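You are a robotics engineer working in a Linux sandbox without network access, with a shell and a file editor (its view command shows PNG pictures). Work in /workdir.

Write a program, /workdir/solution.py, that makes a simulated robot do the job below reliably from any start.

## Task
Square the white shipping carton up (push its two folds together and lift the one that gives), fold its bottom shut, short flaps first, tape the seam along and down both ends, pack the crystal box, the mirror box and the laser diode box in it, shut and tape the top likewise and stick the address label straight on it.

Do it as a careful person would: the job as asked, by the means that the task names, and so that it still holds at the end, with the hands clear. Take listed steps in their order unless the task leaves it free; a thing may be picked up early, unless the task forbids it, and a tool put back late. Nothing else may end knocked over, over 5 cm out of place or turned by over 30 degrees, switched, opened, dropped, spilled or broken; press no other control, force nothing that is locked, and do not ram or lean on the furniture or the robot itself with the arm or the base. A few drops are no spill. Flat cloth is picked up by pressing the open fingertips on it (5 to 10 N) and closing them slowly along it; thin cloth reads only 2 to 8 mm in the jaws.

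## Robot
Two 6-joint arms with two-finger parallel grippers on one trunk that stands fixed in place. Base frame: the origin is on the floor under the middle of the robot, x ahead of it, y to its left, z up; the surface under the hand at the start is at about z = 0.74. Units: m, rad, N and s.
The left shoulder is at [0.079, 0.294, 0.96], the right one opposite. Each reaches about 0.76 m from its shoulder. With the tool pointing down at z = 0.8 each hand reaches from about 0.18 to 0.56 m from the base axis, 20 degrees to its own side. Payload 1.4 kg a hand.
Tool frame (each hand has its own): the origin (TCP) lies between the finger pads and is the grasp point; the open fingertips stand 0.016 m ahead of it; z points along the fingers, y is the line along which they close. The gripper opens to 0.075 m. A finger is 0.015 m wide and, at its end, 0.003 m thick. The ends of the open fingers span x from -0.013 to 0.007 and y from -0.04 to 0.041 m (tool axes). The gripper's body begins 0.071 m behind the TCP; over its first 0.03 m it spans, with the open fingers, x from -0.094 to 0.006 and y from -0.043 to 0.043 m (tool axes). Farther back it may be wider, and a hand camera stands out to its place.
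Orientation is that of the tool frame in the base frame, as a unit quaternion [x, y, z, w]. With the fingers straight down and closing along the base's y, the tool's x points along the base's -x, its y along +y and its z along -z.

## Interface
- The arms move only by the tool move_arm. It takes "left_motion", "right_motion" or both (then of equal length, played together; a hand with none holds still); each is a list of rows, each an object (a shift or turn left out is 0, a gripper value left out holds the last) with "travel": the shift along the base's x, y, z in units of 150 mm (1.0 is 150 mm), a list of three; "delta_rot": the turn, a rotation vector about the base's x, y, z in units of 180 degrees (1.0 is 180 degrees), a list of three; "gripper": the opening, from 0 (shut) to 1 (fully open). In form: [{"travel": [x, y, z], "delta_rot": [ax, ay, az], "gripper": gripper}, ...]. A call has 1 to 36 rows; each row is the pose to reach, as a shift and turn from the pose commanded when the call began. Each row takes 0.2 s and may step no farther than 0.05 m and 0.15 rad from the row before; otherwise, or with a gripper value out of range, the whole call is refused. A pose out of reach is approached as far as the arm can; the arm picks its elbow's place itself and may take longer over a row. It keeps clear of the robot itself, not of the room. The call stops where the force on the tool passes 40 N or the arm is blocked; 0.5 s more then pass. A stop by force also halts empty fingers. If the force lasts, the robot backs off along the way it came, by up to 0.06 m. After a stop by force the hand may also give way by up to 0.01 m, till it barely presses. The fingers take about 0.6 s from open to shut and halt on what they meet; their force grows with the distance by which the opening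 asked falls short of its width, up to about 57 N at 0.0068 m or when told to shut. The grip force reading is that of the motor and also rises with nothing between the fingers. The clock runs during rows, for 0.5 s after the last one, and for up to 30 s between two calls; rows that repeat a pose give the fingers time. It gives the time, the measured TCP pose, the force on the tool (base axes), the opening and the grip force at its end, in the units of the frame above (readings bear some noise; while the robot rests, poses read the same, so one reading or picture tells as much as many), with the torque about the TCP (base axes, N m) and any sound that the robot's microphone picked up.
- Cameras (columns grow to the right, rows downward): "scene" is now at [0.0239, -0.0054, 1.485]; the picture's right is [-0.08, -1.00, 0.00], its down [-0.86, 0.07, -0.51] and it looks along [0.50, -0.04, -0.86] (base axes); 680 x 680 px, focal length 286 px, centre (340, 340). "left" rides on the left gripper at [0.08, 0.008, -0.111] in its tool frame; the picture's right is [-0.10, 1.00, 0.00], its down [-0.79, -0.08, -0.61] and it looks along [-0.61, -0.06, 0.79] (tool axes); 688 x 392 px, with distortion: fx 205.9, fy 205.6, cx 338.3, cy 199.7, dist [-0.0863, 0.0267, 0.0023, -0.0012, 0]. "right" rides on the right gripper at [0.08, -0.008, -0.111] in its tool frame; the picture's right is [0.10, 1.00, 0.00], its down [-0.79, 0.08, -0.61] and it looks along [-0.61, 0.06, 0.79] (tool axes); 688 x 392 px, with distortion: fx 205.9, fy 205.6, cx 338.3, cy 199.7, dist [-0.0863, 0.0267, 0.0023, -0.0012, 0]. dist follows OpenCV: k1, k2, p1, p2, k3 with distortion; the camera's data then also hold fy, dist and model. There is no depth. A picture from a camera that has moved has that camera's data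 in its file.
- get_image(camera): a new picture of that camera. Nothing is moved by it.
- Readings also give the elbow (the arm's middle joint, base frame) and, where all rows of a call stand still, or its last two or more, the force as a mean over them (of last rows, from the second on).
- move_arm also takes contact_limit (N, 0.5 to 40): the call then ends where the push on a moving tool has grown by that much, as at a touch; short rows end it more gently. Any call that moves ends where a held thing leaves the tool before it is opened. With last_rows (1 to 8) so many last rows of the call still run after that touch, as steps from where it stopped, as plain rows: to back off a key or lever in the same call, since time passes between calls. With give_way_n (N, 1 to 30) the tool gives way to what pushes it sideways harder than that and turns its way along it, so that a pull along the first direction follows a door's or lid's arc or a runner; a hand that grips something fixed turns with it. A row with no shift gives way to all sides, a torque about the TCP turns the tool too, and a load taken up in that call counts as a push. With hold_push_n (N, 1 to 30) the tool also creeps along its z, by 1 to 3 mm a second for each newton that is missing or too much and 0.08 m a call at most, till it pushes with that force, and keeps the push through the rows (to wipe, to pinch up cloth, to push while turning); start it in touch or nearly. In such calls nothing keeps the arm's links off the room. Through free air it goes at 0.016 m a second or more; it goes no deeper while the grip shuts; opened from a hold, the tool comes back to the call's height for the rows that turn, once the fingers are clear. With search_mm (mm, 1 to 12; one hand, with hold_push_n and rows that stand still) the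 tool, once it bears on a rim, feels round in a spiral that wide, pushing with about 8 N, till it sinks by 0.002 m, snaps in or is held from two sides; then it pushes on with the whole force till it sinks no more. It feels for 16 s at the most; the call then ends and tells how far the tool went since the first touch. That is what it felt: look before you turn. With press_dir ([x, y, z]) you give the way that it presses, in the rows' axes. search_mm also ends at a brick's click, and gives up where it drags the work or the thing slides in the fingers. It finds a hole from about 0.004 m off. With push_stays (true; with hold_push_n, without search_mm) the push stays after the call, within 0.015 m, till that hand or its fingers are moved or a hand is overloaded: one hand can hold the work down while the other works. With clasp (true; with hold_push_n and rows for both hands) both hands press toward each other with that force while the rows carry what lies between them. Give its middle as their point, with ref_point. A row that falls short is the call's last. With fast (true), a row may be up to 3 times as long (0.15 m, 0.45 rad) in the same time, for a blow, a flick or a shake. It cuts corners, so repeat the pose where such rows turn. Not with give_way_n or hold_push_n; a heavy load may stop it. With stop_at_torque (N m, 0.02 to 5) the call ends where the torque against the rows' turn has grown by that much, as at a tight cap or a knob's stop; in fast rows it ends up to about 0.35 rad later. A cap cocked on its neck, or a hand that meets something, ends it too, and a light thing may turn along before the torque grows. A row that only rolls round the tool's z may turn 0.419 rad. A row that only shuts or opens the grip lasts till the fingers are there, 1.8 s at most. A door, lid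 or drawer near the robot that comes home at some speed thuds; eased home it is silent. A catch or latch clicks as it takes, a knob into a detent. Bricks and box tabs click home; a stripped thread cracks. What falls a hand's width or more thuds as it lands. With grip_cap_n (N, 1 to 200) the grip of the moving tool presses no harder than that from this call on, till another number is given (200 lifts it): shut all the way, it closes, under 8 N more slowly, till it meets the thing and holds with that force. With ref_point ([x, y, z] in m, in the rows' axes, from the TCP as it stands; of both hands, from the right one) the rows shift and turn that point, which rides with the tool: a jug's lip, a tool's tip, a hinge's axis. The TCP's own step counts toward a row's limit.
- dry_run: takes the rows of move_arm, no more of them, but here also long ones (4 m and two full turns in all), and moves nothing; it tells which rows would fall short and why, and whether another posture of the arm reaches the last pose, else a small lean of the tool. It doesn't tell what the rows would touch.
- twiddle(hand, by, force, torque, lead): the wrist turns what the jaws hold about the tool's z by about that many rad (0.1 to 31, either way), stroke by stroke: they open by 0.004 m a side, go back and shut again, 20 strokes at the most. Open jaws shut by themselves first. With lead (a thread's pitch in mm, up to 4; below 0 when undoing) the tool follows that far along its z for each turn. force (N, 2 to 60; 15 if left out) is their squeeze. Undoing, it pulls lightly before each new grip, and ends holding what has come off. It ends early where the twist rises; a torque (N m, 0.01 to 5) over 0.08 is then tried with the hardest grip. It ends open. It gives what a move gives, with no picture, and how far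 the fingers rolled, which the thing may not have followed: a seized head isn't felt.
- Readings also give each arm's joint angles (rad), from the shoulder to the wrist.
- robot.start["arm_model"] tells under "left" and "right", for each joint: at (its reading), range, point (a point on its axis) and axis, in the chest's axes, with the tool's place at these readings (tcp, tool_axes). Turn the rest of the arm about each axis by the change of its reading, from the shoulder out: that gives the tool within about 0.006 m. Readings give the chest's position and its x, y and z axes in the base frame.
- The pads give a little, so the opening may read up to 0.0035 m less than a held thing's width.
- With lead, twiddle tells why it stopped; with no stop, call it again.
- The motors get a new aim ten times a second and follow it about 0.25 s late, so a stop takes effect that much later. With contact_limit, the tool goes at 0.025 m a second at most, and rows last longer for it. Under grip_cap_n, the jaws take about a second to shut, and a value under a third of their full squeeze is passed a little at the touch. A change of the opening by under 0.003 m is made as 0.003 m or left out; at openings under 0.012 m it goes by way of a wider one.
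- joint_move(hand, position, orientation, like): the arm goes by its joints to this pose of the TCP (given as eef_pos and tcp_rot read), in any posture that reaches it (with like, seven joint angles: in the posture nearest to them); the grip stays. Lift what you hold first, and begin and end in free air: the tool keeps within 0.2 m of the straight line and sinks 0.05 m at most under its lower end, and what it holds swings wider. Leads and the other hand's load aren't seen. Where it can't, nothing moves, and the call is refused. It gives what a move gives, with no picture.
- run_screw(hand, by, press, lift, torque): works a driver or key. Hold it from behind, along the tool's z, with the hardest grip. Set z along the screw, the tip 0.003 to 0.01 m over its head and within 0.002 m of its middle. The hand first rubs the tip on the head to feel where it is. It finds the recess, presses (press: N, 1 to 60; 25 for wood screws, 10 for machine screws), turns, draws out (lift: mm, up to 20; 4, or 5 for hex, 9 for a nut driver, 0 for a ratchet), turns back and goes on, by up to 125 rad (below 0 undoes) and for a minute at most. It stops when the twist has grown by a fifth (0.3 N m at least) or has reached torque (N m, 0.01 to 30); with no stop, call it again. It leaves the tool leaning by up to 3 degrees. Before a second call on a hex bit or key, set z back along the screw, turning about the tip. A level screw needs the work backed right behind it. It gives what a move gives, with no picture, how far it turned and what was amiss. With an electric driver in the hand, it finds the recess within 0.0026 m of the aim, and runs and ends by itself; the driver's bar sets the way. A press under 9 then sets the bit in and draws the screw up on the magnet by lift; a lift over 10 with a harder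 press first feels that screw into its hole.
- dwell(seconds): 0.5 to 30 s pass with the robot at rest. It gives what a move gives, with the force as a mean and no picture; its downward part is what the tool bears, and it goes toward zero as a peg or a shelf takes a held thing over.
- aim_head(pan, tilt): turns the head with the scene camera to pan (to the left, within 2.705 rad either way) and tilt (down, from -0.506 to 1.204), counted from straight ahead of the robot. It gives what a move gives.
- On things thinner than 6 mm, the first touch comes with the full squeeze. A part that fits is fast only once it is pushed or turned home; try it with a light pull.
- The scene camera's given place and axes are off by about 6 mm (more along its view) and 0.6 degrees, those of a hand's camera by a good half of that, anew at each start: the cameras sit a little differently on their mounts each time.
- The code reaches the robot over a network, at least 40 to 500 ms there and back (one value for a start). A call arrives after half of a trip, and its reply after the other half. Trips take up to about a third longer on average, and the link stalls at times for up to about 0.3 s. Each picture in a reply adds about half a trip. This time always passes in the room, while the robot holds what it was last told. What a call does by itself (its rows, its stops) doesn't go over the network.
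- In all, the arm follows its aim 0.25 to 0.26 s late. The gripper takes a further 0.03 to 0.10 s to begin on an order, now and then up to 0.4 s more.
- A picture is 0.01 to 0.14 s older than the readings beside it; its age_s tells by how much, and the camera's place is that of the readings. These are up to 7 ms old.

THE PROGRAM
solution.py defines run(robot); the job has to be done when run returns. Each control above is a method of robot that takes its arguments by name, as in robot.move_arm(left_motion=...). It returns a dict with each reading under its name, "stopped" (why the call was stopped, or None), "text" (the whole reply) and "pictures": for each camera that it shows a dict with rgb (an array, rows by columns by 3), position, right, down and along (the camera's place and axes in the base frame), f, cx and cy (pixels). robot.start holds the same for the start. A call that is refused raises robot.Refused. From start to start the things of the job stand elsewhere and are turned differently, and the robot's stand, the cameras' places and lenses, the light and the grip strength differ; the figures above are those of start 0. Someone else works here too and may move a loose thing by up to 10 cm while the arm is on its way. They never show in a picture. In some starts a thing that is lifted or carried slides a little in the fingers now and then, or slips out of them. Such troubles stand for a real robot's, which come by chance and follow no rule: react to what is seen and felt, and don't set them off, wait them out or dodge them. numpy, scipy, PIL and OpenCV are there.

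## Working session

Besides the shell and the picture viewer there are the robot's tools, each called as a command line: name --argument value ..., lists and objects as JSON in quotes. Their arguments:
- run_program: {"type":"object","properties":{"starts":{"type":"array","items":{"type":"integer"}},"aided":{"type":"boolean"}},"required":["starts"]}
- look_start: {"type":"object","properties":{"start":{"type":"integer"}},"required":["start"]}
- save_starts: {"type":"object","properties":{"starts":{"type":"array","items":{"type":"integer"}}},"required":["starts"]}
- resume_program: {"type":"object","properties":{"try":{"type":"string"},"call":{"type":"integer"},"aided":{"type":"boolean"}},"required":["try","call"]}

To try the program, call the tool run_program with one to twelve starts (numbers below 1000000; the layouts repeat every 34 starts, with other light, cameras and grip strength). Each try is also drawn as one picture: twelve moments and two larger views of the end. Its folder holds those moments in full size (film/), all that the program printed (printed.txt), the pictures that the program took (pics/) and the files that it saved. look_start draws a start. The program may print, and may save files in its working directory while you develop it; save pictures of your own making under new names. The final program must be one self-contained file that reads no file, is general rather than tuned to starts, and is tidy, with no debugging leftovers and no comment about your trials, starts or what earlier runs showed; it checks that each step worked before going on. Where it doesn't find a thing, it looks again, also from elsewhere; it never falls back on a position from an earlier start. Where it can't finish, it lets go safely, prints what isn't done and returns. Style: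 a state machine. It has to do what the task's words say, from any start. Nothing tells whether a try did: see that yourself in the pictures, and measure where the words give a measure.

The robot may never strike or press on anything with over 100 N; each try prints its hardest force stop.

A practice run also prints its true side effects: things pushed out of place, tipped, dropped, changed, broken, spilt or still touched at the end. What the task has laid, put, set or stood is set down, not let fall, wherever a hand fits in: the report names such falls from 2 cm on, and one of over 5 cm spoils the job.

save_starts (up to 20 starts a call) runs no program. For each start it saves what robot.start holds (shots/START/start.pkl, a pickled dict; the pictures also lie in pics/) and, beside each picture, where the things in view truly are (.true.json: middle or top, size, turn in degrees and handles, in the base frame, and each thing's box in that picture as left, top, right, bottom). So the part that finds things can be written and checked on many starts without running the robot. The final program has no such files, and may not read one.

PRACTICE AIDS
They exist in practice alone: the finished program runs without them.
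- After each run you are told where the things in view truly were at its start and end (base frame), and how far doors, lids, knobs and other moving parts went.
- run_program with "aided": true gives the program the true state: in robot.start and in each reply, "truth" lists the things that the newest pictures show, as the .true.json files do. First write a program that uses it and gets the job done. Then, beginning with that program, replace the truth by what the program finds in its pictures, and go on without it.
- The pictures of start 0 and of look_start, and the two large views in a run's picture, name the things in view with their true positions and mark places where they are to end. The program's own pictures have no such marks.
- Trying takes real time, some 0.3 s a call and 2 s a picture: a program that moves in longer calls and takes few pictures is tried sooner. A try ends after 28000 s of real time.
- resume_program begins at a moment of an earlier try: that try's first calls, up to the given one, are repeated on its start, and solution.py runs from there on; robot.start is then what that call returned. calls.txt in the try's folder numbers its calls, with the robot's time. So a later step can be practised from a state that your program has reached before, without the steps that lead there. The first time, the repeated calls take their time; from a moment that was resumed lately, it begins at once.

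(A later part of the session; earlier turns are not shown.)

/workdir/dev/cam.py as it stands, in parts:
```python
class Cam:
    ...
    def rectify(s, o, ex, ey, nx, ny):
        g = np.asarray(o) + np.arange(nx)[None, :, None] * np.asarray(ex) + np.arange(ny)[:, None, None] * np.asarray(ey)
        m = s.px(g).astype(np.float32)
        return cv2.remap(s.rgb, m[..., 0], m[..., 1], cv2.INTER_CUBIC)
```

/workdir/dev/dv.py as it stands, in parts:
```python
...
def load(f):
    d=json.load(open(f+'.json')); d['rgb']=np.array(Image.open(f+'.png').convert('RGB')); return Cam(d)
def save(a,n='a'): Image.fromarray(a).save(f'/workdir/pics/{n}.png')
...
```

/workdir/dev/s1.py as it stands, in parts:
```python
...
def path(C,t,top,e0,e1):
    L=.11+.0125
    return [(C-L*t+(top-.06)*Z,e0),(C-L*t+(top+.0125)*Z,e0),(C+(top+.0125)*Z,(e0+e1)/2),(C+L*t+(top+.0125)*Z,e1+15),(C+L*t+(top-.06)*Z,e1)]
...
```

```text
truly, at the start (base frame, m): white shipping carton middle [0.382, -0.095, 0.742], turned -75.0 degrees; crystal box middle [0.4, 0.222, 0.757], turned 116.0 degrees; white shipping carton inside top [0.339, -0.107, 0.818], turned -75.0 degrees; mirror box middle [0.419, 0.331, 0.757], turned -42.0 degrees; laser diode box middle [0.505, 0.275, 0.755], turned -29.0 degrees; address label middle [0.606, 0.107, 0.815], turned -88.0 degrees; white shipping carton left bottom flap middle [0.291, -0.083, 0.748], turned to 0.0 degrees (shut 90.0, open 0.0); white shipping carton front bottom flap middle [0.296, -0.118, 0.742], turned to 0.0 degrees (shut 90.0, open 0.0); white shipping carton left wall middle [0.373, -0.061, 0.748], turned to 2.0 degrees (shut 90.0, open 0.0); white shipping carton back bottom flap middle [0.335, -0.263, 0.751], turned to 0.0 degrees (shut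 90.0, open 0.0); white shipping carton left top flap middle [0.455, -0.039, 0.748], turned to 0.0 degrees (shut 90.0, open 0.0); white shipping carton back wall middle [0.421, -0.24, 0.751], turned to 178.0 degrees (shut 90.0, open 0.0); white shipping carton front top flap middle [0.468, -0.072, 0.742], turned to 0.0 degrees (shut 90.0, open 0.0); white shipping carton back top flap middle [0.507, -0.217, 0.751], turned to 0.0 degrees (shut 90.0, open 0.0); label feeder middle [0.632, 0.108, 0.777], turned -88.0 degrees; red tape gun middle [0.485, -0.469, 0.769], turned 33.0 degrees
truly, at the end (base frame, m): white shipping carton middle [0.382, -0.095, 0.742], turned -75.0 degrees; crystal box middle [0.4, 0.222, 0.757], turned 116.0 degrees; white shipping carton inside top [0.339, -0.107, 0.818], turned -75.0 degrees; mirror box middle [0.419, 0.331, 0.757], turned -42.0 degrees; laser diode box middle [0.505, 0.275, 0.755], turned -29.0 degrees; address label middle [0.606, 0.107, 0.815], turned -88.0 degrees; red tape gun middle [0.485, -0.469, 0.769], turned 33.0 degrees; white shipping carton right bottom flap middle [0.348, -0.296, 0.744], turned to -0.0 degrees (shut 90.0, open 0.0); white shipping carton back bottom flap middle [0.335, -0.263, 0.751], turned to 0.0 degrees (shut 90.0, open 0.0); white shipping carton back wall middle [0.421, -0.24, 0.751], turned to 178.0 degrees (shut 90.0, open 0.0); white shipping carton back top flap middle [0.507, -0.217, 0.751], turned to 0.0 degrees (shut 90.0, open 0.0); white shipping carton left top flap middle [0.455, -0.039, 0.748], turned to 0.0 degrees (shut 90.0, open 0.0); label feeder middle [0.632, 0.108, 0.777], turned -88.0 degrees; white shipping carton left wall middle [0.373, -0.061, 0.748], turned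 to 2.0 degrees (shut 90.0, open 0.0); white shipping carton front top flap middle [0.468, -0.072, 0.742], turned to 0.0 degrees (shut 90.0, open 0.0); white shipping carton left bottom flap middle [0.291, -0.083, 0.748], turned to 0.0 degrees (shut 90.0, open 0.0)
truly, parts that move: white shipping carton left bottom flap turns from 90 (shut) to 0 (open) degrees: 0 at the start, 0 to 0 on the way, 0 at the end; white shipping carton front bottom flap turns from 90 (shut) to 0 (open) degrees: 0 at the start, 0 to 0 on the way, 0 at the end; white shipping carton left wall turns from 90 (shut) to 0 (open) degrees: 2 at the start, 2 to 2 on the way, 2 at the end; white shipping carton back bottom flap turns from 90 (shut) to 0 (open) degrees: 0 at the start, 0 to 0 on the way, 0 at the end; white shipping carton left top flap turns from 90 (shut) to 0 (open) degrees: 0 at the start, 0 to 0 on the way, 0 at the end; white shipping carton back wall turns from 90 (shut) to 0 (open) degrees: 178 at the start, 178 to 178 on the way, 178 at the end; white shipping carton front top flap turns from 90 (shut) to 0 (open) degrees: 0 at the start, 0 to 0 on the way, 0 at the end; white shipping carton back top flap turns from 90 (shut) to 0 (open) degrees: 0 at the start, 0 to 0 on the way, 0 at the end
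[0.045, 1.018]
[4.6]  l: p[0.241, 0.31, 1.0] e[1, 1, 0] a0.2 F[1.8, -1.0, -0.1] g0.0000/43.1 r: p[0.218, -0.478, 0.999] e[-2, 2, -1] a0.3 F[0.2, 0.7, -1.7] g0.0000/43.0 
[10.0]  l: p[0.379, 0.023, 0.86] e[-1, 3, 0] a0.5 F[-2.4, 0.7, 0.2] g0.0000/43.3 r: p[0.378, -0.201, 0.859] e[-2, -1, -1] a0.3 F[-0.8, -1.5, 0.3] g0.0000/42.9 
[12.3]  l: p[0.479, 0.02, 0.932] e[-1, 0, 1] a0.1 F[-2.6, 0.3, -0.3] g0.0000/43.0 r: p[0.479, -0.2, 0.929] e[-1, 0, -1] a0.2 F[-3.2, 0.4, -1.7] g0.0000/43.4 
[14.8]  l: p[0.32, -0.021, 0.93] e[0, -1, 0] a0.2 F[1.3, -1.3, 0.7] g0.0000/42.8 r: p[0.321, -0.2, 0.929] e[1, 0, -1] a0.5 F[-0.2, 0.9, -0.5] g0.0000/42.9 
[19.1]  l: p[0.379, 0.199, 0.93] e[-1, -1, 0] a0.3 F[-1.0, -0.8, -0.5] g0.0749/0.0 r: p[0.38, -0.419, 0.931] e[0, 1, 1] a0.2 F[-2.9, 0.8, -1.2] g0.0749/0.1

start 8: the program ran to its end; ended at 17 s after 12 calls; force stops 0; side effects: none; picture: runs/054_start8/film.png
truly, at the start (base frame, m): white shipping carton middle [0.451, -0.086, 0.742], turned -88.0 degrees; crystal box middle [0.419, 0.29, 0.757], turned -51.0 degrees; white shipping carton inside top [0.407, -0.088, 0.818], turned -88.0 degrees; mirror box middle [0.345, 0.068, 0.757], turned -61.0 degrees; laser diode box middle [0.363, 0.187, 0.755], turned -13.0 degrees; address label middle [0.552, 0.12, 0.815], turned -83.0 degrees; white shipping carton left bottom flap middle [0.365, -0.054, 0.748], turned to 0.0 degrees (shut 90.0, open 0.0); white shipping carton front bottom flap middle [0.362, -0.089, 0.742], turned to 0.0 degrees (shut 90.0, open 0.0); white shipping carton left wall middle [0.45, -0.051, 0.748], turned to 2.0 degrees (shut 90.0, open 0.0); white shipping carton back bottom flap middle [0.368, -0.239, 0.751], turned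 to 0.0 degrees (shut 90.0, open 0.0); white shipping carton back wall middle [0.457, -0.236, 0.751], turned to 178.0 degrees (shut 90.0, open 0.0); white shipping carton left top flap middle [0.535, -0.047, 0.748], turned to 0.0 degrees (shut 90.0, open 0.0); white shipping carton front top flap middle [0.54, -0.082, 0.742], turned to 0.0 degrees (shut 90.0, open 0.0); label feeder middle [0.578, 0.123, 0.777], turned -83.0 degrees; white shipping carton back top flap middle [0.546, -0.232, 0.751], turned to 0.0 degrees (shut 90.0, open 0.0)
truly, at the end (base frame, m): white shipping carton middle [0.451, -0.086, 0.742], turned -88.0 degrees; crystal box middle [0.419, 0.29, 0.757], turned -51.0 degrees; white shipping carton inside top [0.407, -0.088, 0.818], turned -88.0 degrees; mirror box middle [0.345, 0.068, 0.757], turned -61.0 degrees; laser diode box middle [0.363, 0.187, 0.755], turned -13.0 degrees; address label middle [0.552, 0.12, 0.815], turned -83.0 degrees; red tape gun middle [0.445, -0.51, 0.769], turned -11.0 degrees; white shipping carton right bottom flap middle [0.374, -0.274, 0.744], turned to -0.0 degrees (shut 90.0, open 0.0); white shipping carton right wall middle [0.459, -0.271, 0.744], turned to 2.0 degrees (shut 90.0, open 0.0); white shipping carton back bottom flap middle [0.368, -0.239, 0.751], turned to 0.0 degrees (shut 90.0, open 0.0); label feeder middle [0.578, 0.123, 0.777], turned -83.0 degrees; white shipping carton back wall middle [0.457, -0.236, 0.751], turned to 178.0 degrees (shut 90.0, open 0.0); white shipping carton back top flap middle [0.546, -0.232, 0.751], turned to 0.0 degrees (shut 90.0, open 0.0); white shipping carton left bottom flap middle [0.365, -0.054, 0.748], turned to 0.0 degrees (shut 90.0, open 0.0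); white shipping carton left wall middle [0.45, -0.051, 0.748], turned to 2.0 degrees (shut 90.0, open 0.0); white shipping carton left top flap middle [0.535, -0.047, 0.748], turned to 0.0 degrees (shut 90.0, open 0.0)
truly, parts that move: white shipping carton left bottom flap turns from 90 (shut) to 0 (open) degrees: 0 at the start, 0 to 0 on the way, 0 at the end; white shipping carton front bottom flap turns from 90 (shut) to 0 (open) degrees: 0 at the start, 0 to 0 on the way, 0 at the end; white shipping carton left wall turns from 90 (shut) to 0 (open) degrees: 2 at the start, 2 to 2 on the way, 2 at the end; white shipping carton back bottom flap turns from 90 (shut) to 0 (open) degrees: 0 at the start, 0 to 0 on the way, 0 at the end; white shipping carton back wall turns from 90 (shut) to 0 (open) degrees: 178 at the start, 178 to 178 on the way, 178 at the end; white shipping carton left top flap turns from 90 (shut) to 0 (open) degrees: 0 at the start, 0 to 0 on the way, 0 at the end; white shipping carton front top flap turns from 90 (shut) to 0 (open) degrees: 0 at the start, 0 to 0 on the way, 0 at the end; white shipping carton back top flap turns from 90 (shut) to 0 (open) degrees: 0 at the start, 0 to 0 on the way, 0 at the end
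[0.124, 1.026]
[4.4]  l: p[0.242, 0.31, 0.999] e[2, 0, -1] a0.5 F[2.0, 0.0, 0.5] g0.0000/43.8 r: p[0.218, -0.479, 1.0] e[-2, 1, 0] a0.5 F[-0.2, 0.1, -0.9] g0.0000/42.8 
[9.3]  l: p[0.382, 0.022, 0.863] e[2, 2, 3] a0.3 F[-1.0, 1.4, 0.5] g0.0000/43.7 r: p[0.379, -0.201, 0.859] e[-1, -1, -1] a0.3 F[-1.5, 0.1, 0.3] g0.0000/42.9 
[10.9]  l: p[0.48, 0.02, 0.931] e[0, 1, 1] a0.3 F[-1.9, 0.1, 0.3] g0.0000/44.3 r: p[0.48, -0.2, 0.93] e[-1, 0, 0] a0.4 F[-1.4, 0.1, 0.4] g0.0000/43.2 
[12.8]  l: p[0.322, -0.018, 0.928] e[2, 2, -2] a0.4 F[-1.2, 1.1, -0.6] g0.0000/43.5 r: p[0.32, -0.201, 0.932] e[0, -1, 2] a0.5 F[-0.6, 0.6, 0.3] g0.0000/43.0 
[16.4]  l: p[0.38, 0.2, 0.931] e[0, 0, 1] a0.5 F[1.2, -0.6, 0.8] g0.0751/0.1 r: p[0.38, -0.42, 0.931] e[0, 1, 1] a0.3 F[-0.1, 0.9, 0.3] g0.0751/0.1

start 9: the program ran to its end; ended at 18 s after 12 calls; force stops 0; side effects: none; picture: runs/054_start9/film.png
truly, at the start (base frame, m): white shipping carton middle [0.322, 0.006, 0.742], turned -84.0 degrees; crystal box middle [0.35, 0.255, 0.757], turned -124.0 degrees; white shipping carton inside top [0.277, 0.002, 0.818], turned -84.0 degrees; mirror box middle [0.541, 0.343, 0.757], turned -179.0 degrees; laser diode box middle [0.259, 0.192, 0.755], turned 9.0 degrees; address label middle [0.448, 0.225, 0.815], turned -89.0 degrees; white shipping carton left bottom flap middle [0.234, 0.033, 0.748], turned to 0.0 degrees (shut 90.0, open 0.0); white shipping carton left wall middle [0.318, 0.041, 0.748], turned to 2.0 degrees (shut 90.0, open 0.0); white shipping carton front bottom flap middle [0.233, -0.002, 0.742], turned to 0.0 degrees (shut 90.0, open 0.0); white shipping carton left top flap middle [0.403, 0.049, 0.748], turned to 0.0 degrees (shut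 90.0, open 0.0); white shipping carton front top flap middle [0.41, 0.015, 0.742], turned to 0.0 degrees (shut 90.0, open 0.0); white shipping carton back wall middle [0.336, -0.143, 0.751], turned to 178.0 degrees (shut 90.0, open 0.0); white shipping carton back bottom flap middle [0.248, -0.152, 0.751], turned to 0.0 degrees (shut 90.0, open 0.0); white shipping carton back top flap middle [0.425, -0.134, 0.751], turned to 0.0 degrees (shut 90.0, open 0.0); label feeder middle [0.474, 0.225, 0.777], turned -89.0 degrees; leaflet middle [0.702, -0.011, 0.873], turned -98.0 degrees
truly, at the end (base frame, m): white shipping carton middle [0.322, 0.006, 0.742], turned -84.0 degrees; crystal box middle [0.35, 0.255, 0.757], turned -124.0 degrees; white shipping carton inside top [0.277, 0.002, 0.818], turned -84.0 degrees; mirror box middle [0.541, 0.343, 0.757], turned -179.0 degrees; laser diode box middle [0.259, 0.192, 0.755], turned 9.0 degrees; address label middle [0.448, 0.225, 0.815], turned -89.0 degrees; red tape gun middle [0.438, -0.371, 0.769], turned 3.0 degrees; label feeder middle [0.474, 0.225, 0.777], turned -89.0 degrees; white shipping carton left top flap middle [0.403, 0.049, 0.748], turned to 0.0 degrees (shut 90.0, open 0.0); white shipping carton left wall middle [0.318, 0.041, 0.748], turned to 2.0 degrees (shut 90.0, open 0.0); white shipping carton front top flap middle [0.41, 0.015, 0.742], turned to 0.0 degrees (shut 90.0, open 0.0); white shipping carton left bottom flap middle [0.234, 0.033, 0.748], turned to 0.0 degrees (shut 90.0, open 0.0); white shipping carton right wall middle [0.34, -0.178, 0.744], turned to 2.0 degrees (shut 90.0, open 0.0); white shipping carton right top flap middle [0.424, -0.17, 0.744], turned to -0.0 degrees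 (shut 90.0, open 0.0); white shipping carton front bottom flap middle [0.233, -0.002, 0.742], turned to 0.0 degrees (shut 90.0, open 0.0); white shipping carton right bottom flap middle [0.255, -0.186, 0.744], turned to -0.0 degrees (shut 90.0, open 0.0)
truly, parts that move: white shipping carton left bottom flap turns from 90 (shut) to 0 (open) degrees: 0 at the start, 0 to 0 on the way, 0 at the end; white shipping carton left wall turns from 90 (shut) to 0 (open) degrees: 2 at the start, 2 to 2 on the way, 2 at the end; white shipping carton front bottom flap turns from 90 (shut) to 0 (open) degrees: 0 at the start, 0 to 0 on the way, 0 at the end; white shipping carton left top flap turns from 90 (shut) to 0 (open) degrees: 0 at the start, 0 to 0 on the way, 0 at the end; white shipping carton front top flap turns from 90 (shut) to 0 (open) degrees: 0 at the start, 0 to 0 on the way, 0 at the end; white shipping carton back wall turns from 90 (shut) to 0 (open) degrees: 178 at the start, 178 to 178 on the way, 178 at the end; white shipping carton back bottom flap turns from 90 (shut) to 0 (open) degrees: 0 at the start, 0 to 0 on the way, 0 at the end; white shipping carton back top flap turns from 90 (shut) to 0 (open) degrees: 0 at the start, 0 to 0 on the way, 0 at the end
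[0.145, 1.079]
[5.1]  l: p[0.242, 0.31, 1.0] e[2, 0, 0] a0.4 F[1.6, 0.0, -0.1] g0.0000/39.3 r: p[0.221, -0.48, 1.001] e[1, 0, 1] a0.3 F[-1.1, 1.1, -1.7] g0.0000/38.0 
[10.1]  l: p[0.378, 0.022, 0.86] e[-2, 3, 0] a0.4 F[-1.0, 0.6, 0.5] g0.0000/39.6 r: p[0.38, -0.201, 0.861] e[0, -1, 1] a0.5 F[-0.2, -0.7, 0.4] g0.0000/37.7 
[11.8]  l: p[0.478, 0.021, 0.931] e[-2, 1, 1] a0.4 F[-1.9, 0.6, -0.4] g0.0000/39.6 r: p[0.479, -0.2, 0.93] e[-1, 0, 0] a0.4 F[-2.1, 0.4, -0.5] g0.0000/37.8 
[13.7]  l: p[0.321, -0.023, 0.931] e[1, -3, 1] a0.3 F[-0.8, 0.8, 0.0] g0.0000/39.8 r: p[0.321, -0.199, 0.93] e[1, 1, 0] a0.7 F[0.3, -1.0, -0.2] g0.0000/38.1 
[17.5]  l: p[0.378, 0.198, 0.931] e[-2, -2, 1] a0.7 F[-2.1, 1.2, -0.6] g0.0749/0.1 r: p[0.38, -0.419, 0.93] e[0, 1, -1] a0.5 F[-1.7, 0.9, -0.5] g0.0749/0.0

start 10: the program ran to its end; ended at 17 s after 12 calls; force stops 0; side effects: none; picture: runs/054_start10/film.png
truly, at the start (base frame, m): white shipping carton middle [0.446, -0.045, 0.742], turned -84.0 degrees; crystal box middle [0.46, 0.283, 0.757], turned -68.0 degrees; white shipping carton inside top [0.401, -0.05, 0.818], turned -84.0 degrees; mirror box middle [0.451, 0.17, 0.757], turned 85.0 degrees; laser diode box middle [0.358, 0.2, 0.755], turned -74.0 degrees; address label middle [0.586, 0.17, 0.815], turned -65.0 degrees; white shipping carton left bottom flap middle [0.357, -0.019, 0.748], turned to 0.0 degrees (shut 90.0, open 0.0); white shipping carton front bottom flap middle [0.357, -0.054, 0.742], turned to 0.0 degrees (shut 90.0, open 0.0); white shipping carton back bottom flap middle [0.374, -0.203, 0.751], turned to 0.0 degrees (shut 90.0, open 0.0); white shipping carton left wall middle [0.442, -0.01, 0.748], turned to 2.0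 degrees (shut 90.0, open 0.0); white shipping carton back wall middle [0.462, -0.194, 0.751], turned to 178.0 degrees (shut 90.0, open 0.0); white shipping carton left top flap middle [0.526, -0.001, 0.748], turned to 0.0 degrees (shut 90.0, open 0.0); white shipping carton front top flap middle [0.534, -0.035, 0.742], turned to 0.0 degrees (shut 90.0, open 0.0); label feeder middle [0.61, 0.181, 0.777], turned -65.0 degrees; white shipping carton back top flap middle [0.55, -0.184, 0.751], turned to 0.0 degrees (shut 90.0, open 0.0)
truly, at the end (base frame, m): white shipping carton middle [0.446, -0.045, 0.742], turned -84.0 degrees; crystal box middle [0.46, 0.283, 0.757], turned -68.0 degrees; white shipping carton inside top [0.401, -0.05, 0.818], turned -84.0 degrees; mirror box middle [0.451, 0.17, 0.757], turned 85.0 degrees; laser diode box middle [0.358, 0.2, 0.755], turned -74.0 degrees; address label middle [0.586, 0.17, 0.815], turned -65.0 degrees; white shipping carton right bottom flap middle [0.381, -0.238, 0.744], turned to -0.0 degrees (shut 90.0, open 0.0); red tape gun middle [0.557, -0.396, 0.769], turned 11.0 degrees; white shipping carton right wall middle [0.466, -0.229, 0.744], turned to 2.0 degrees (shut 90.0, open 0.0); white shipping carton back bottom flap middle [0.374, -0.203, 0.751], turned to 0.0 degrees (shut 90.0, open 0.0); label feeder middle [0.61, 0.181, 0.777], turned -65.0 degrees; white shipping carton left wall middle [0.442, -0.01, 0.748], turned to 2.0 degrees (shut 90.0, open 0.0); white shipping carton left bottom flap middle [0.357, -0.019, 0.748], turned to 0.0 degrees (shut 90.0, open 0.0); white shipping carton back wall middle [0.462, -0.194, 0.751], turned to 178.0 degrees (shut 90.0, open 0.0); white shipping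 carton left top flap middle [0.526, -0.001, 0.748], turned to 0.0 degrees (shut 90.0, open 0.0); white shipping carton front bottom flap middle [0.357, -0.054, 0.742], turned to 0.0 degrees (shut 90.0, open 0.0)
truly, parts that move: white shipping carton left bottom flap turns from 90 (shut) to 0 (open) degrees: 0 at the start, 0 to 0 on the way, 0 at the end; white shipping carton front bottom flap turns from 90 (shut) to 0 (open) degrees: 0 at the start, 0 to 0 on the way, 0 at the end; white shipping carton back bottom flap turns from 90 (shut) to 0 (open) degrees: 0 at the start, 0 to 0 on the way, 0 at the end; white shipping carton left wall turns from 90 (shut) to 0 (open) degrees: 2 at the start, 2 to 2 on the way, 2 at the end; white shipping carton back wall turns from 90 (shut) to 0 (open) degrees: 178 at the start, 178 to 178 on the way, 178 at the end; white shipping carton left top flap turns from 90 (shut) to 0 (open) degrees: 0 at the start, 0 to 0 on the way, 0 at the end; white shipping carton front top flap turns from 90 (shut) to 0 (open) degrees: 0 at the start, 0 to 0 on the way, 0 at the end; white shipping carton back top flap turns from 90 (shut) to 0 (open) degrees: 0 at the start, 0 to 0 on the way, 0 at the end
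[0.066, 1.011]
[4.5]  l: p[0.241, 0.31, 1.0] e[1, 0, 0] a0.2 F[0.0, -0.9, 0.2] g0.0000/38.1 r: p[0.218, -0.478, 0.998] e[-2, 2, -2] a0.3 F[-1.3, 0.6, -1.0] g0.0000/38.6 
[9.4]  l: p[0.379, 0.023, 0.859] e[-1, 3, -1] a0.8 F[-1.1, 0.3, 1.2] g0.0000/38.8 r: p[0.38, -0.202, 0.861] e[0, -2, 1] a0.4 F[-1.5, 1.0, 0.7] g0.0000/38.8 
[11.0]  l: p[0.478, 0.02, 0.931] e[-2, 0, 1] a0.3 F[-1.8, 0.9, 0.4] g0.0000/38.4 r: p[0.478, -0.2, 0.93] e[-2, 0, 0] a0.4 F[-1.5, -0.6, 0.3] g0.0000/37.9 
[12.8]  l: p[0.321, -0.021, 0.929] e[1, -1, -1] a0.2 F[1.7, -1.7, -0.5] g0.0000/38.8 r: p[0.322, -0.2, 0.93] e[2, 0, 0] a0.6 F[1.4, 0.2, 0.3] g0.0000/37.8 
[16.5]  l: p[0.38, 0.199, 0.929] e[-1, -1, -1] a0.7 F[2.3, -0.7, -0.1] g0.0748/0.0 r: p[0.38, -0.418, 0.93] e[0, 2, 0] a0.8 F[-1.3, 1.6, 0.4] g0.0750/0.1

start 11: the program ran to its end; ended at 17 s after 12 calls; force stops 0; side effects: none; picture: runs/054_start11/film.png
truly, at the start (base frame, m): white shipping carton middle [0.451, -0.097, 0.742], turned -61.0 degrees; crystal box middle [0.369, 0.245, 0.757], turned -42.0 degrees; white shipping carton inside top [0.412, -0.119, 0.818], turned -61.0 degrees; mirror box middle [0.528, 0.126, 0.757], turned 144.0 degrees; laser diode box middle [0.399, 0.083, 0.755], turned -15.0 degrees; address label middle [0.652, 0.147, 0.815], turned -120.0 degrees; white shipping carton left bottom flap middle [0.359, -0.107, 0.748], turned to 0.0 degrees (shut 90.0, open 0.0); white shipping carton front bottom flap middle [0.373, -0.14, 0.742], turned to 0.0 degrees (shut 90.0, open 0.0); white shipping carton left wall middle [0.434, -0.067, 0.748], turned to 2.0 degrees (shut 90.0, open 0.0); white shipping carton back bottom flap middle [0.445, -0.272, 0.751], turned to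 0.0 degrees (shut 90.0, open 0.0); white shipping carton left top flap middle [0.508, -0.026, 0.748], turned to 0.0 degrees (shut 90.0, open 0.0); white shipping carton front top flap middle [0.529, -0.055, 0.742], turned to 0.0 degrees (shut 90.0, open 0.0); white shipping carton back wall middle [0.523, -0.229, 0.751], turned to 178.0 degrees (shut 90.0, open 0.0); white shipping carton back top flap middle [0.601, -0.186, 0.751], turned to 0.0 degrees (shut 90.0, open 0.0); label feeder middle [0.675, 0.134, 0.777], turned -120.0 degrees; red tape gun middle [0.496, -0.46, 0.769], turned 24.0 degrees
truly, at the end (base frame, m): white shipping carton middle [0.451, -0.097, 0.742], turned -61.0 degrees; crystal box middle [0.369, 0.245, 0.757], turned -42.0 degrees; white shipping carton inside top [0.412, -0.119, 0.818], turned -61.0 degrees; mirror box middle [0.528, 0.126, 0.757], turned 144.0 degrees; laser diode box middle [0.399, 0.083, 0.755], turned -15.0 degrees; address label middle [0.652, 0.147, 0.815], turned -120.0 degrees; red tape gun middle [0.496, -0.46, 0.769], turned 24.0 degrees; white shipping carton right bottom flap middle [0.465, -0.3, 0.744], turned to -0.0 degrees (shut 90.0, open 0.0); white shipping carton back bottom flap middle [0.445, -0.272, 0.751], turned to 0.0 degrees (shut 90.0, open 0.0); white shipping carton back wall middle [0.523, -0.229, 0.751], turned to 178.0 degrees (shut 90.0, open 0.0); white shipping carton left top flap middle [0.508, -0.026, 0.748], turned to 0.0 degrees (shut 90.0, open 0.0); white shipping carton left wall middle [0.434, -0.067, 0.748], turned to 2.0 degrees (shut 90.0, open 0.0); white shipping carton front bottom flap middle [0.373, -0.14, 0.742], turned to 0.0 degrees (shut 90.0, open 0.0);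 label feeder middle [0.675, 0.134, 0.777], turned -120.0 degrees; white shipping carton front top flap middle [0.529, -0.055, 0.742], turned to 0.0 degrees (shut 90.0, open 0.0); white shipping carton left bottom flap middle [0.359, -0.107, 0.748], turned to 0.0 degrees (shut 90.0, open 0.0)
truly, parts that move: white shipping carton left bottom flap turns from 90 (shut) to 0 (open) degrees: 0 at the start, 0 to 0 on the way, 0 at the end; white shipping carton front bottom flap turns from 90 (shut) to 0 (open) degrees: 0 at the start, 0 to 0 on the way, 0 at the end; white shipping carton left wall turns from 90 (shut) to 0 (open) degrees: 2 at the start, 2 to 2 on the way, 2 at the end; white shipping carton back bottom flap turns from 90 (shut) to 0 (open) degrees: 0 at the start, 0 to 0 on the way, 0 at the end; white shipping carton left top flap turns from 90 (shut) to 0 (open) degrees: 0 at the start, 0 to 0 on the way, 0 at the end; white shipping carton front top flap turns from 90 (shut) to 0 (open) degrees: 0 at the start, 0 to 0 on the way, 0 at the end; white shipping carton back wall turns from 90 (shut) to 0 (open) degrees: 178 at the start, 178 to 178 on the way, 178 at the end; white shipping carton back top flap turns from 90 (shut) to 0 (open) degrees: 0 at the start, 0 to 0 on the way, 0 at the end
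[0.148, 1.002]
[4.3]  l: p[0.241, 0.312, 1.0] e[1, 2, 0] a0.2 F[0.9, -1.5, 0.7] g0.0000/43.4 r: p[0.219, -0.48, 0.998] e[-1, 0, -2] a0.4 F[-2.2, 3.2, -3.2] g0.0000/42.9 
[9.2]  l: p[0.38, 0.021, 0.861] e[-1, 1, 1] a0.5 F[-0.1, 1.0, 0.1] g0.0000/43.1 r: p[0.381, -0.2, 0.861] e[1, 0, 1] a0.2 F[-1.9, -0.5, -1.4] g0.0000/43.1 
[10.9]  l: p[0.479, 0.02, 0.93] e[-1, -1, 0] a0.3 F[3.1, -0.8, -0.1] g0.0000/42.6 r: p[0.478, -0.202, 0.93] e[-2, -2, 0] a0.4 F[-1.4, 0.1, -0.2] g0.0000/42.9 
[12.9]  l: p[0.319, -0.022, 0.928] e[-1, -2, -2] a0.3 F[0.8, -0.7, 0.4] g0.0000/43.3 r: p[0.322, -0.2, 0.93] e[3, 0, 0] a0.4 F[0.5, 0.2, -0.1] g0.0000/43.0 
[16.6]  l: p[0.379, 0.2, 0.93] e[-1, 0, 0] a0.8 F[-1.3, 0.6, -0.1] g0.0748/0.0 r: p[0.379, -0.417, 0.931] e[-1, 3, 1] a0.5 F[-1.9, 0.4, -0.9] g0.0745/0.0
```

```bash
cd /workdir; python3 - <<'P'
import pickle,numpy as np,json
D=pickle.load(open('runs/054_start0/shots.pkl','rb'))
for t in D[0]['truth']: print(t)
print(json.load(open('shots/0/pics/000_scene.true.json'))['things'][:3])
from PIL import Image
W=Image.new('RGB',(1600,1200))
for i in range(12):
    D=pickle.load(open(f'runs/054_start{i}/shots.pkl','rb'))
    W.paste(Image.fromarray(D[0]['pic']['rgb']).crop((70,100,610,640)).resize((400,400),Image.LANCZOS),((i%4)*400,(i//4)*400))
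W.save('pics/a.png')
P
```

```text
{'name': 'white shipping carton', 'centre': [0.437, -0.125, 0.742], 'size': [0.22, 0.101, 0.004], 'yaw': -103.0, 'tilt': 0, 'foot_top_z': [0.74, 0.743]}
{'name': 'crystal box', 'centre': [0.468, 0.185, 0.757], 'size': [0.04, 0.085, 0.035], 'yaw': 37.0, 'tilt': 0, 'foot_top_z': [0.74, 0.775]}
{'name': 'white shipping carton inside', 'top': [0.394, -0.115, 0.818], 'size': [0.208, 0.138], 'yaw': -103.0}
{'name': 'mirror box', 'centre': [0.447, 0.085, 0.757], 'size': [0.05, 0.05, 0.035], 'yaw': 26.0, 'tilt': 0, 'foot_top_z': [0.74, 0.775]}
{'name': 'laser diode box', 'centre': [0.326, 0.143, 0.755], 'size': [0.045, 0.065, 0.03], 'yaw': 22.0, 'tilt': 0, 'foot_top_z': [0.74, 0.77]}
{'name': 'address label', 'centre': [0.585, 0.142, 0.815], 'size': [0.076, 0.114, 0.0], 'yaw': -89.0, 'tilt': 0, 'foot_top_z': [0.814, 0.816]}
{'name': 'red tape gun', 'centre': [0.436, -0.529, 0.769], 'size': [0.307, 0.125, 0.058], 'yaw': 7.0, 'tilt': 0, 'foot_top_z': [0.74, 0.798], 'handles': [[0.345, -0.557, 0.769]]}
{'name': 'white shipping carton back bottom flap', 'centre': [0.316, -0.251, 0.751], 'handles': [[0.279, -0.279, 0.751]], 'moves': 'turns', 'axis': [-0.23, -0.97, 0.0], 'pivot': [0.354, -0.259, 0.751], 'now': 0.0, 'shut_open': [90.0, 0.0]}
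{'name': 'white shipping carton back wall', 'centre': [0.403, -0.271, 0.751], 'moves': 'turns', 'axis': [-0.97, 0.23, 0.0], 'pivot': [0.378, -0.378, 0.749], 'now': 178.0, 'shut_open': [90.0, 0.0]}
{'name': 'white shipping carton back top flap', 'centre': [0.489, -0.291, 0.751], 'handles': [[0.518, -0.298, 0.751]], 'moves': 'turns', 'axis': [0.23, 0.97, 0.0], 'pivot': [0.452, -0.282, 0.751], 'now': 0.0, 'shut_open': [90.0, 0.0]}
[{'name': 'white shipping carton', 'centre': [0.437, -0.125, 0.742], 'size': [0.22, 0.101, 0.004], 'yaw': -103.0, 'tilt': 0, 'foot_top_z': [0.74, 0.743]}, {'name': 'crystal box', 'centre': [0.468, 0.185, 0.757], 'size': [0.04, 0.085, 0.035], 'yaw': 37.0, 'tilt': 0, 'foot_top_z': [0.74, 0.775], 'box': [246, 326, 279, 356]}, {'name': 'white shipping carton inside', 'top': [0.394, -0.115, 0.818], 'size': [0.208, 0.138], 'yaw': -103.0}]
```

View /workdir/pics/a.png

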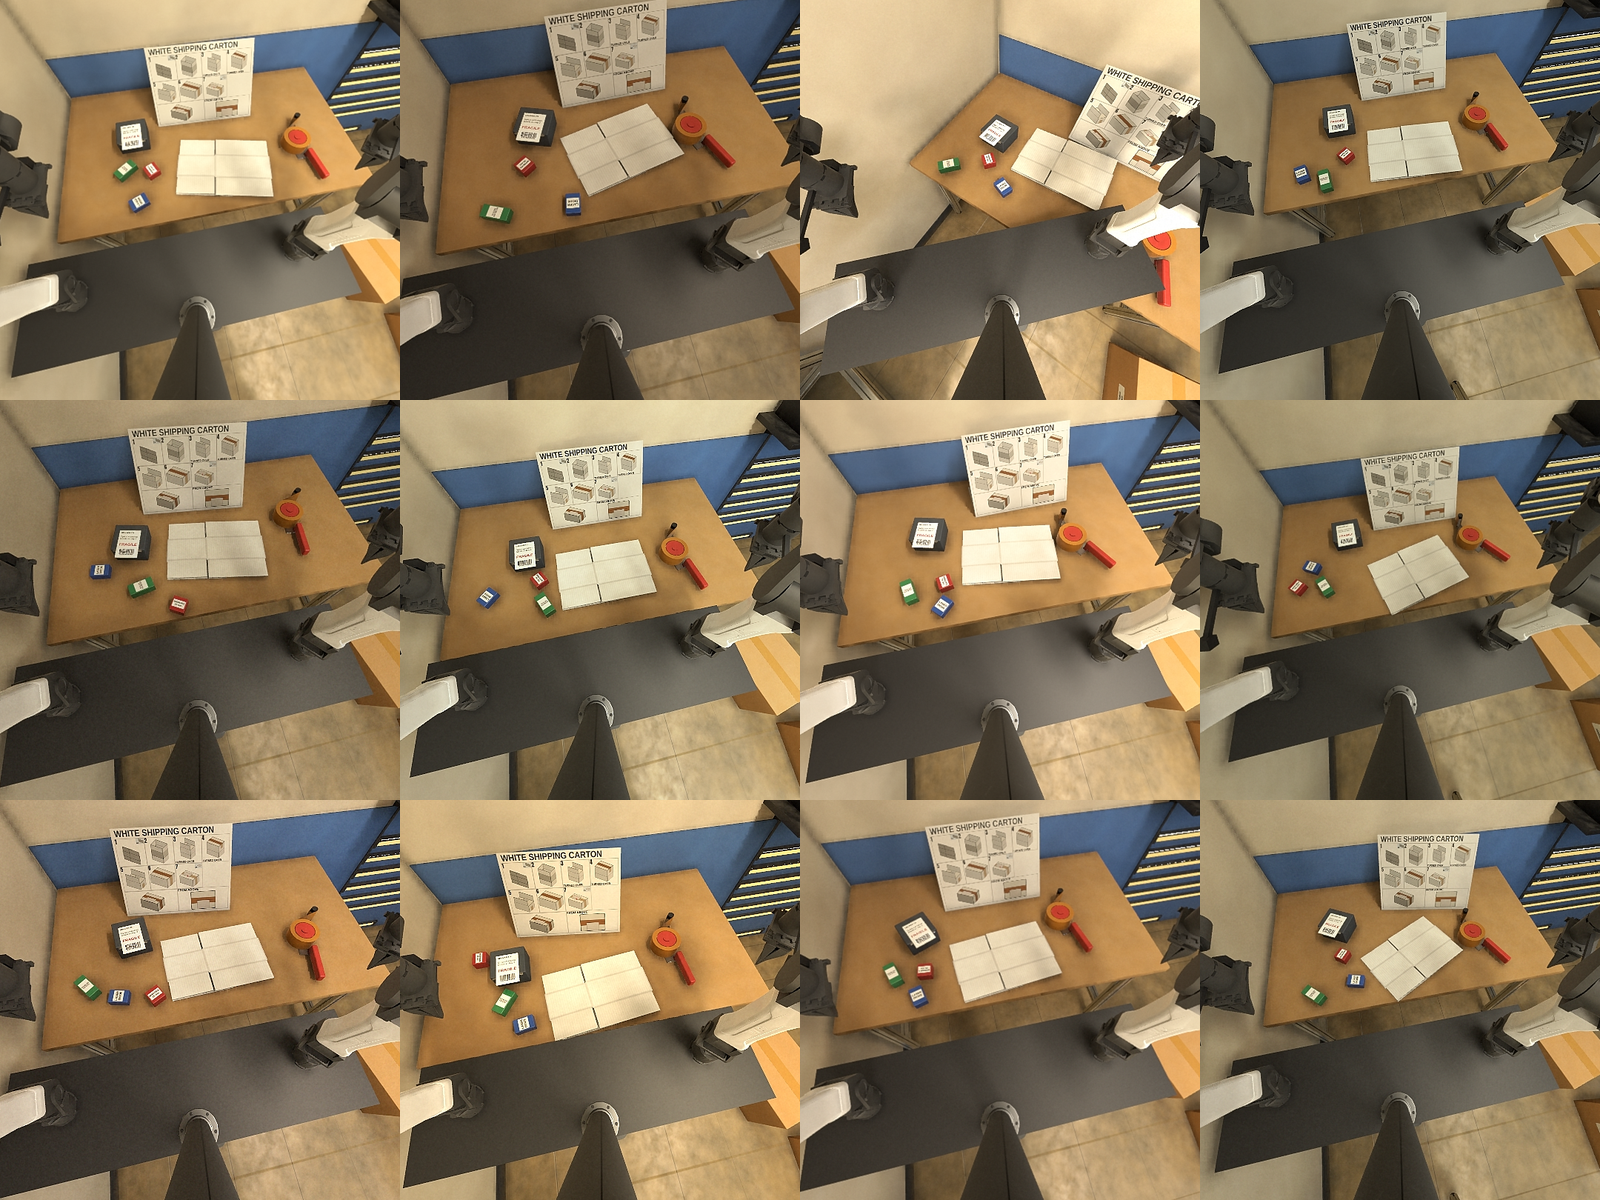

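```bash
mkdir -p /workdir/src; cd /workdir; cat > dev/cal1.py <<'P'
import sys; sys.path.insert(0,'/workdir/dev')
exec(open('/workdir/dev/core.py').read()); exec(open('/workdir/dev/cam.py').read())
import pickle
from PIL import Image
from scipy.ndimage import map_coordinates
from scipy.optimize import least_squares
W=Image.new('RGB',(1500,1000))
for n,i in enumerate((0,1,6,7)):
    D=pickle.load(open(f'runs/054_start{i}/shots.pkl','rb')); c=Cam(D[0]['pic'])
    im=c.rectify([.25,.5,.893],[0,-.00135,0],[-.00135,0,0],740,360)
    for x in np.arange(-.2,.21,.1): im[int((.25-x)/.00135),::6]=(255,0,255)
    for y in np.arange(-.4,.41,.1): im[::6,int((.5-y)/.00135)]=(255,0,255)
    W.paste(Image.fromarray(im),((n%2)*750,(n//2)*365))
D=pickle.load(open(f'runs/054_start6/shots.pkl','rb'))
for k in (1,2,3): W.paste(Image.fromarray(D[k]['pic']['rgb']).crop((200,180,460,320)).resize((500,269),Image.LANCZOS),((k-1)*500,730))
W.save('pics/a.png')
P
python3 dev/cal1.py
```

```text
(no output)
```

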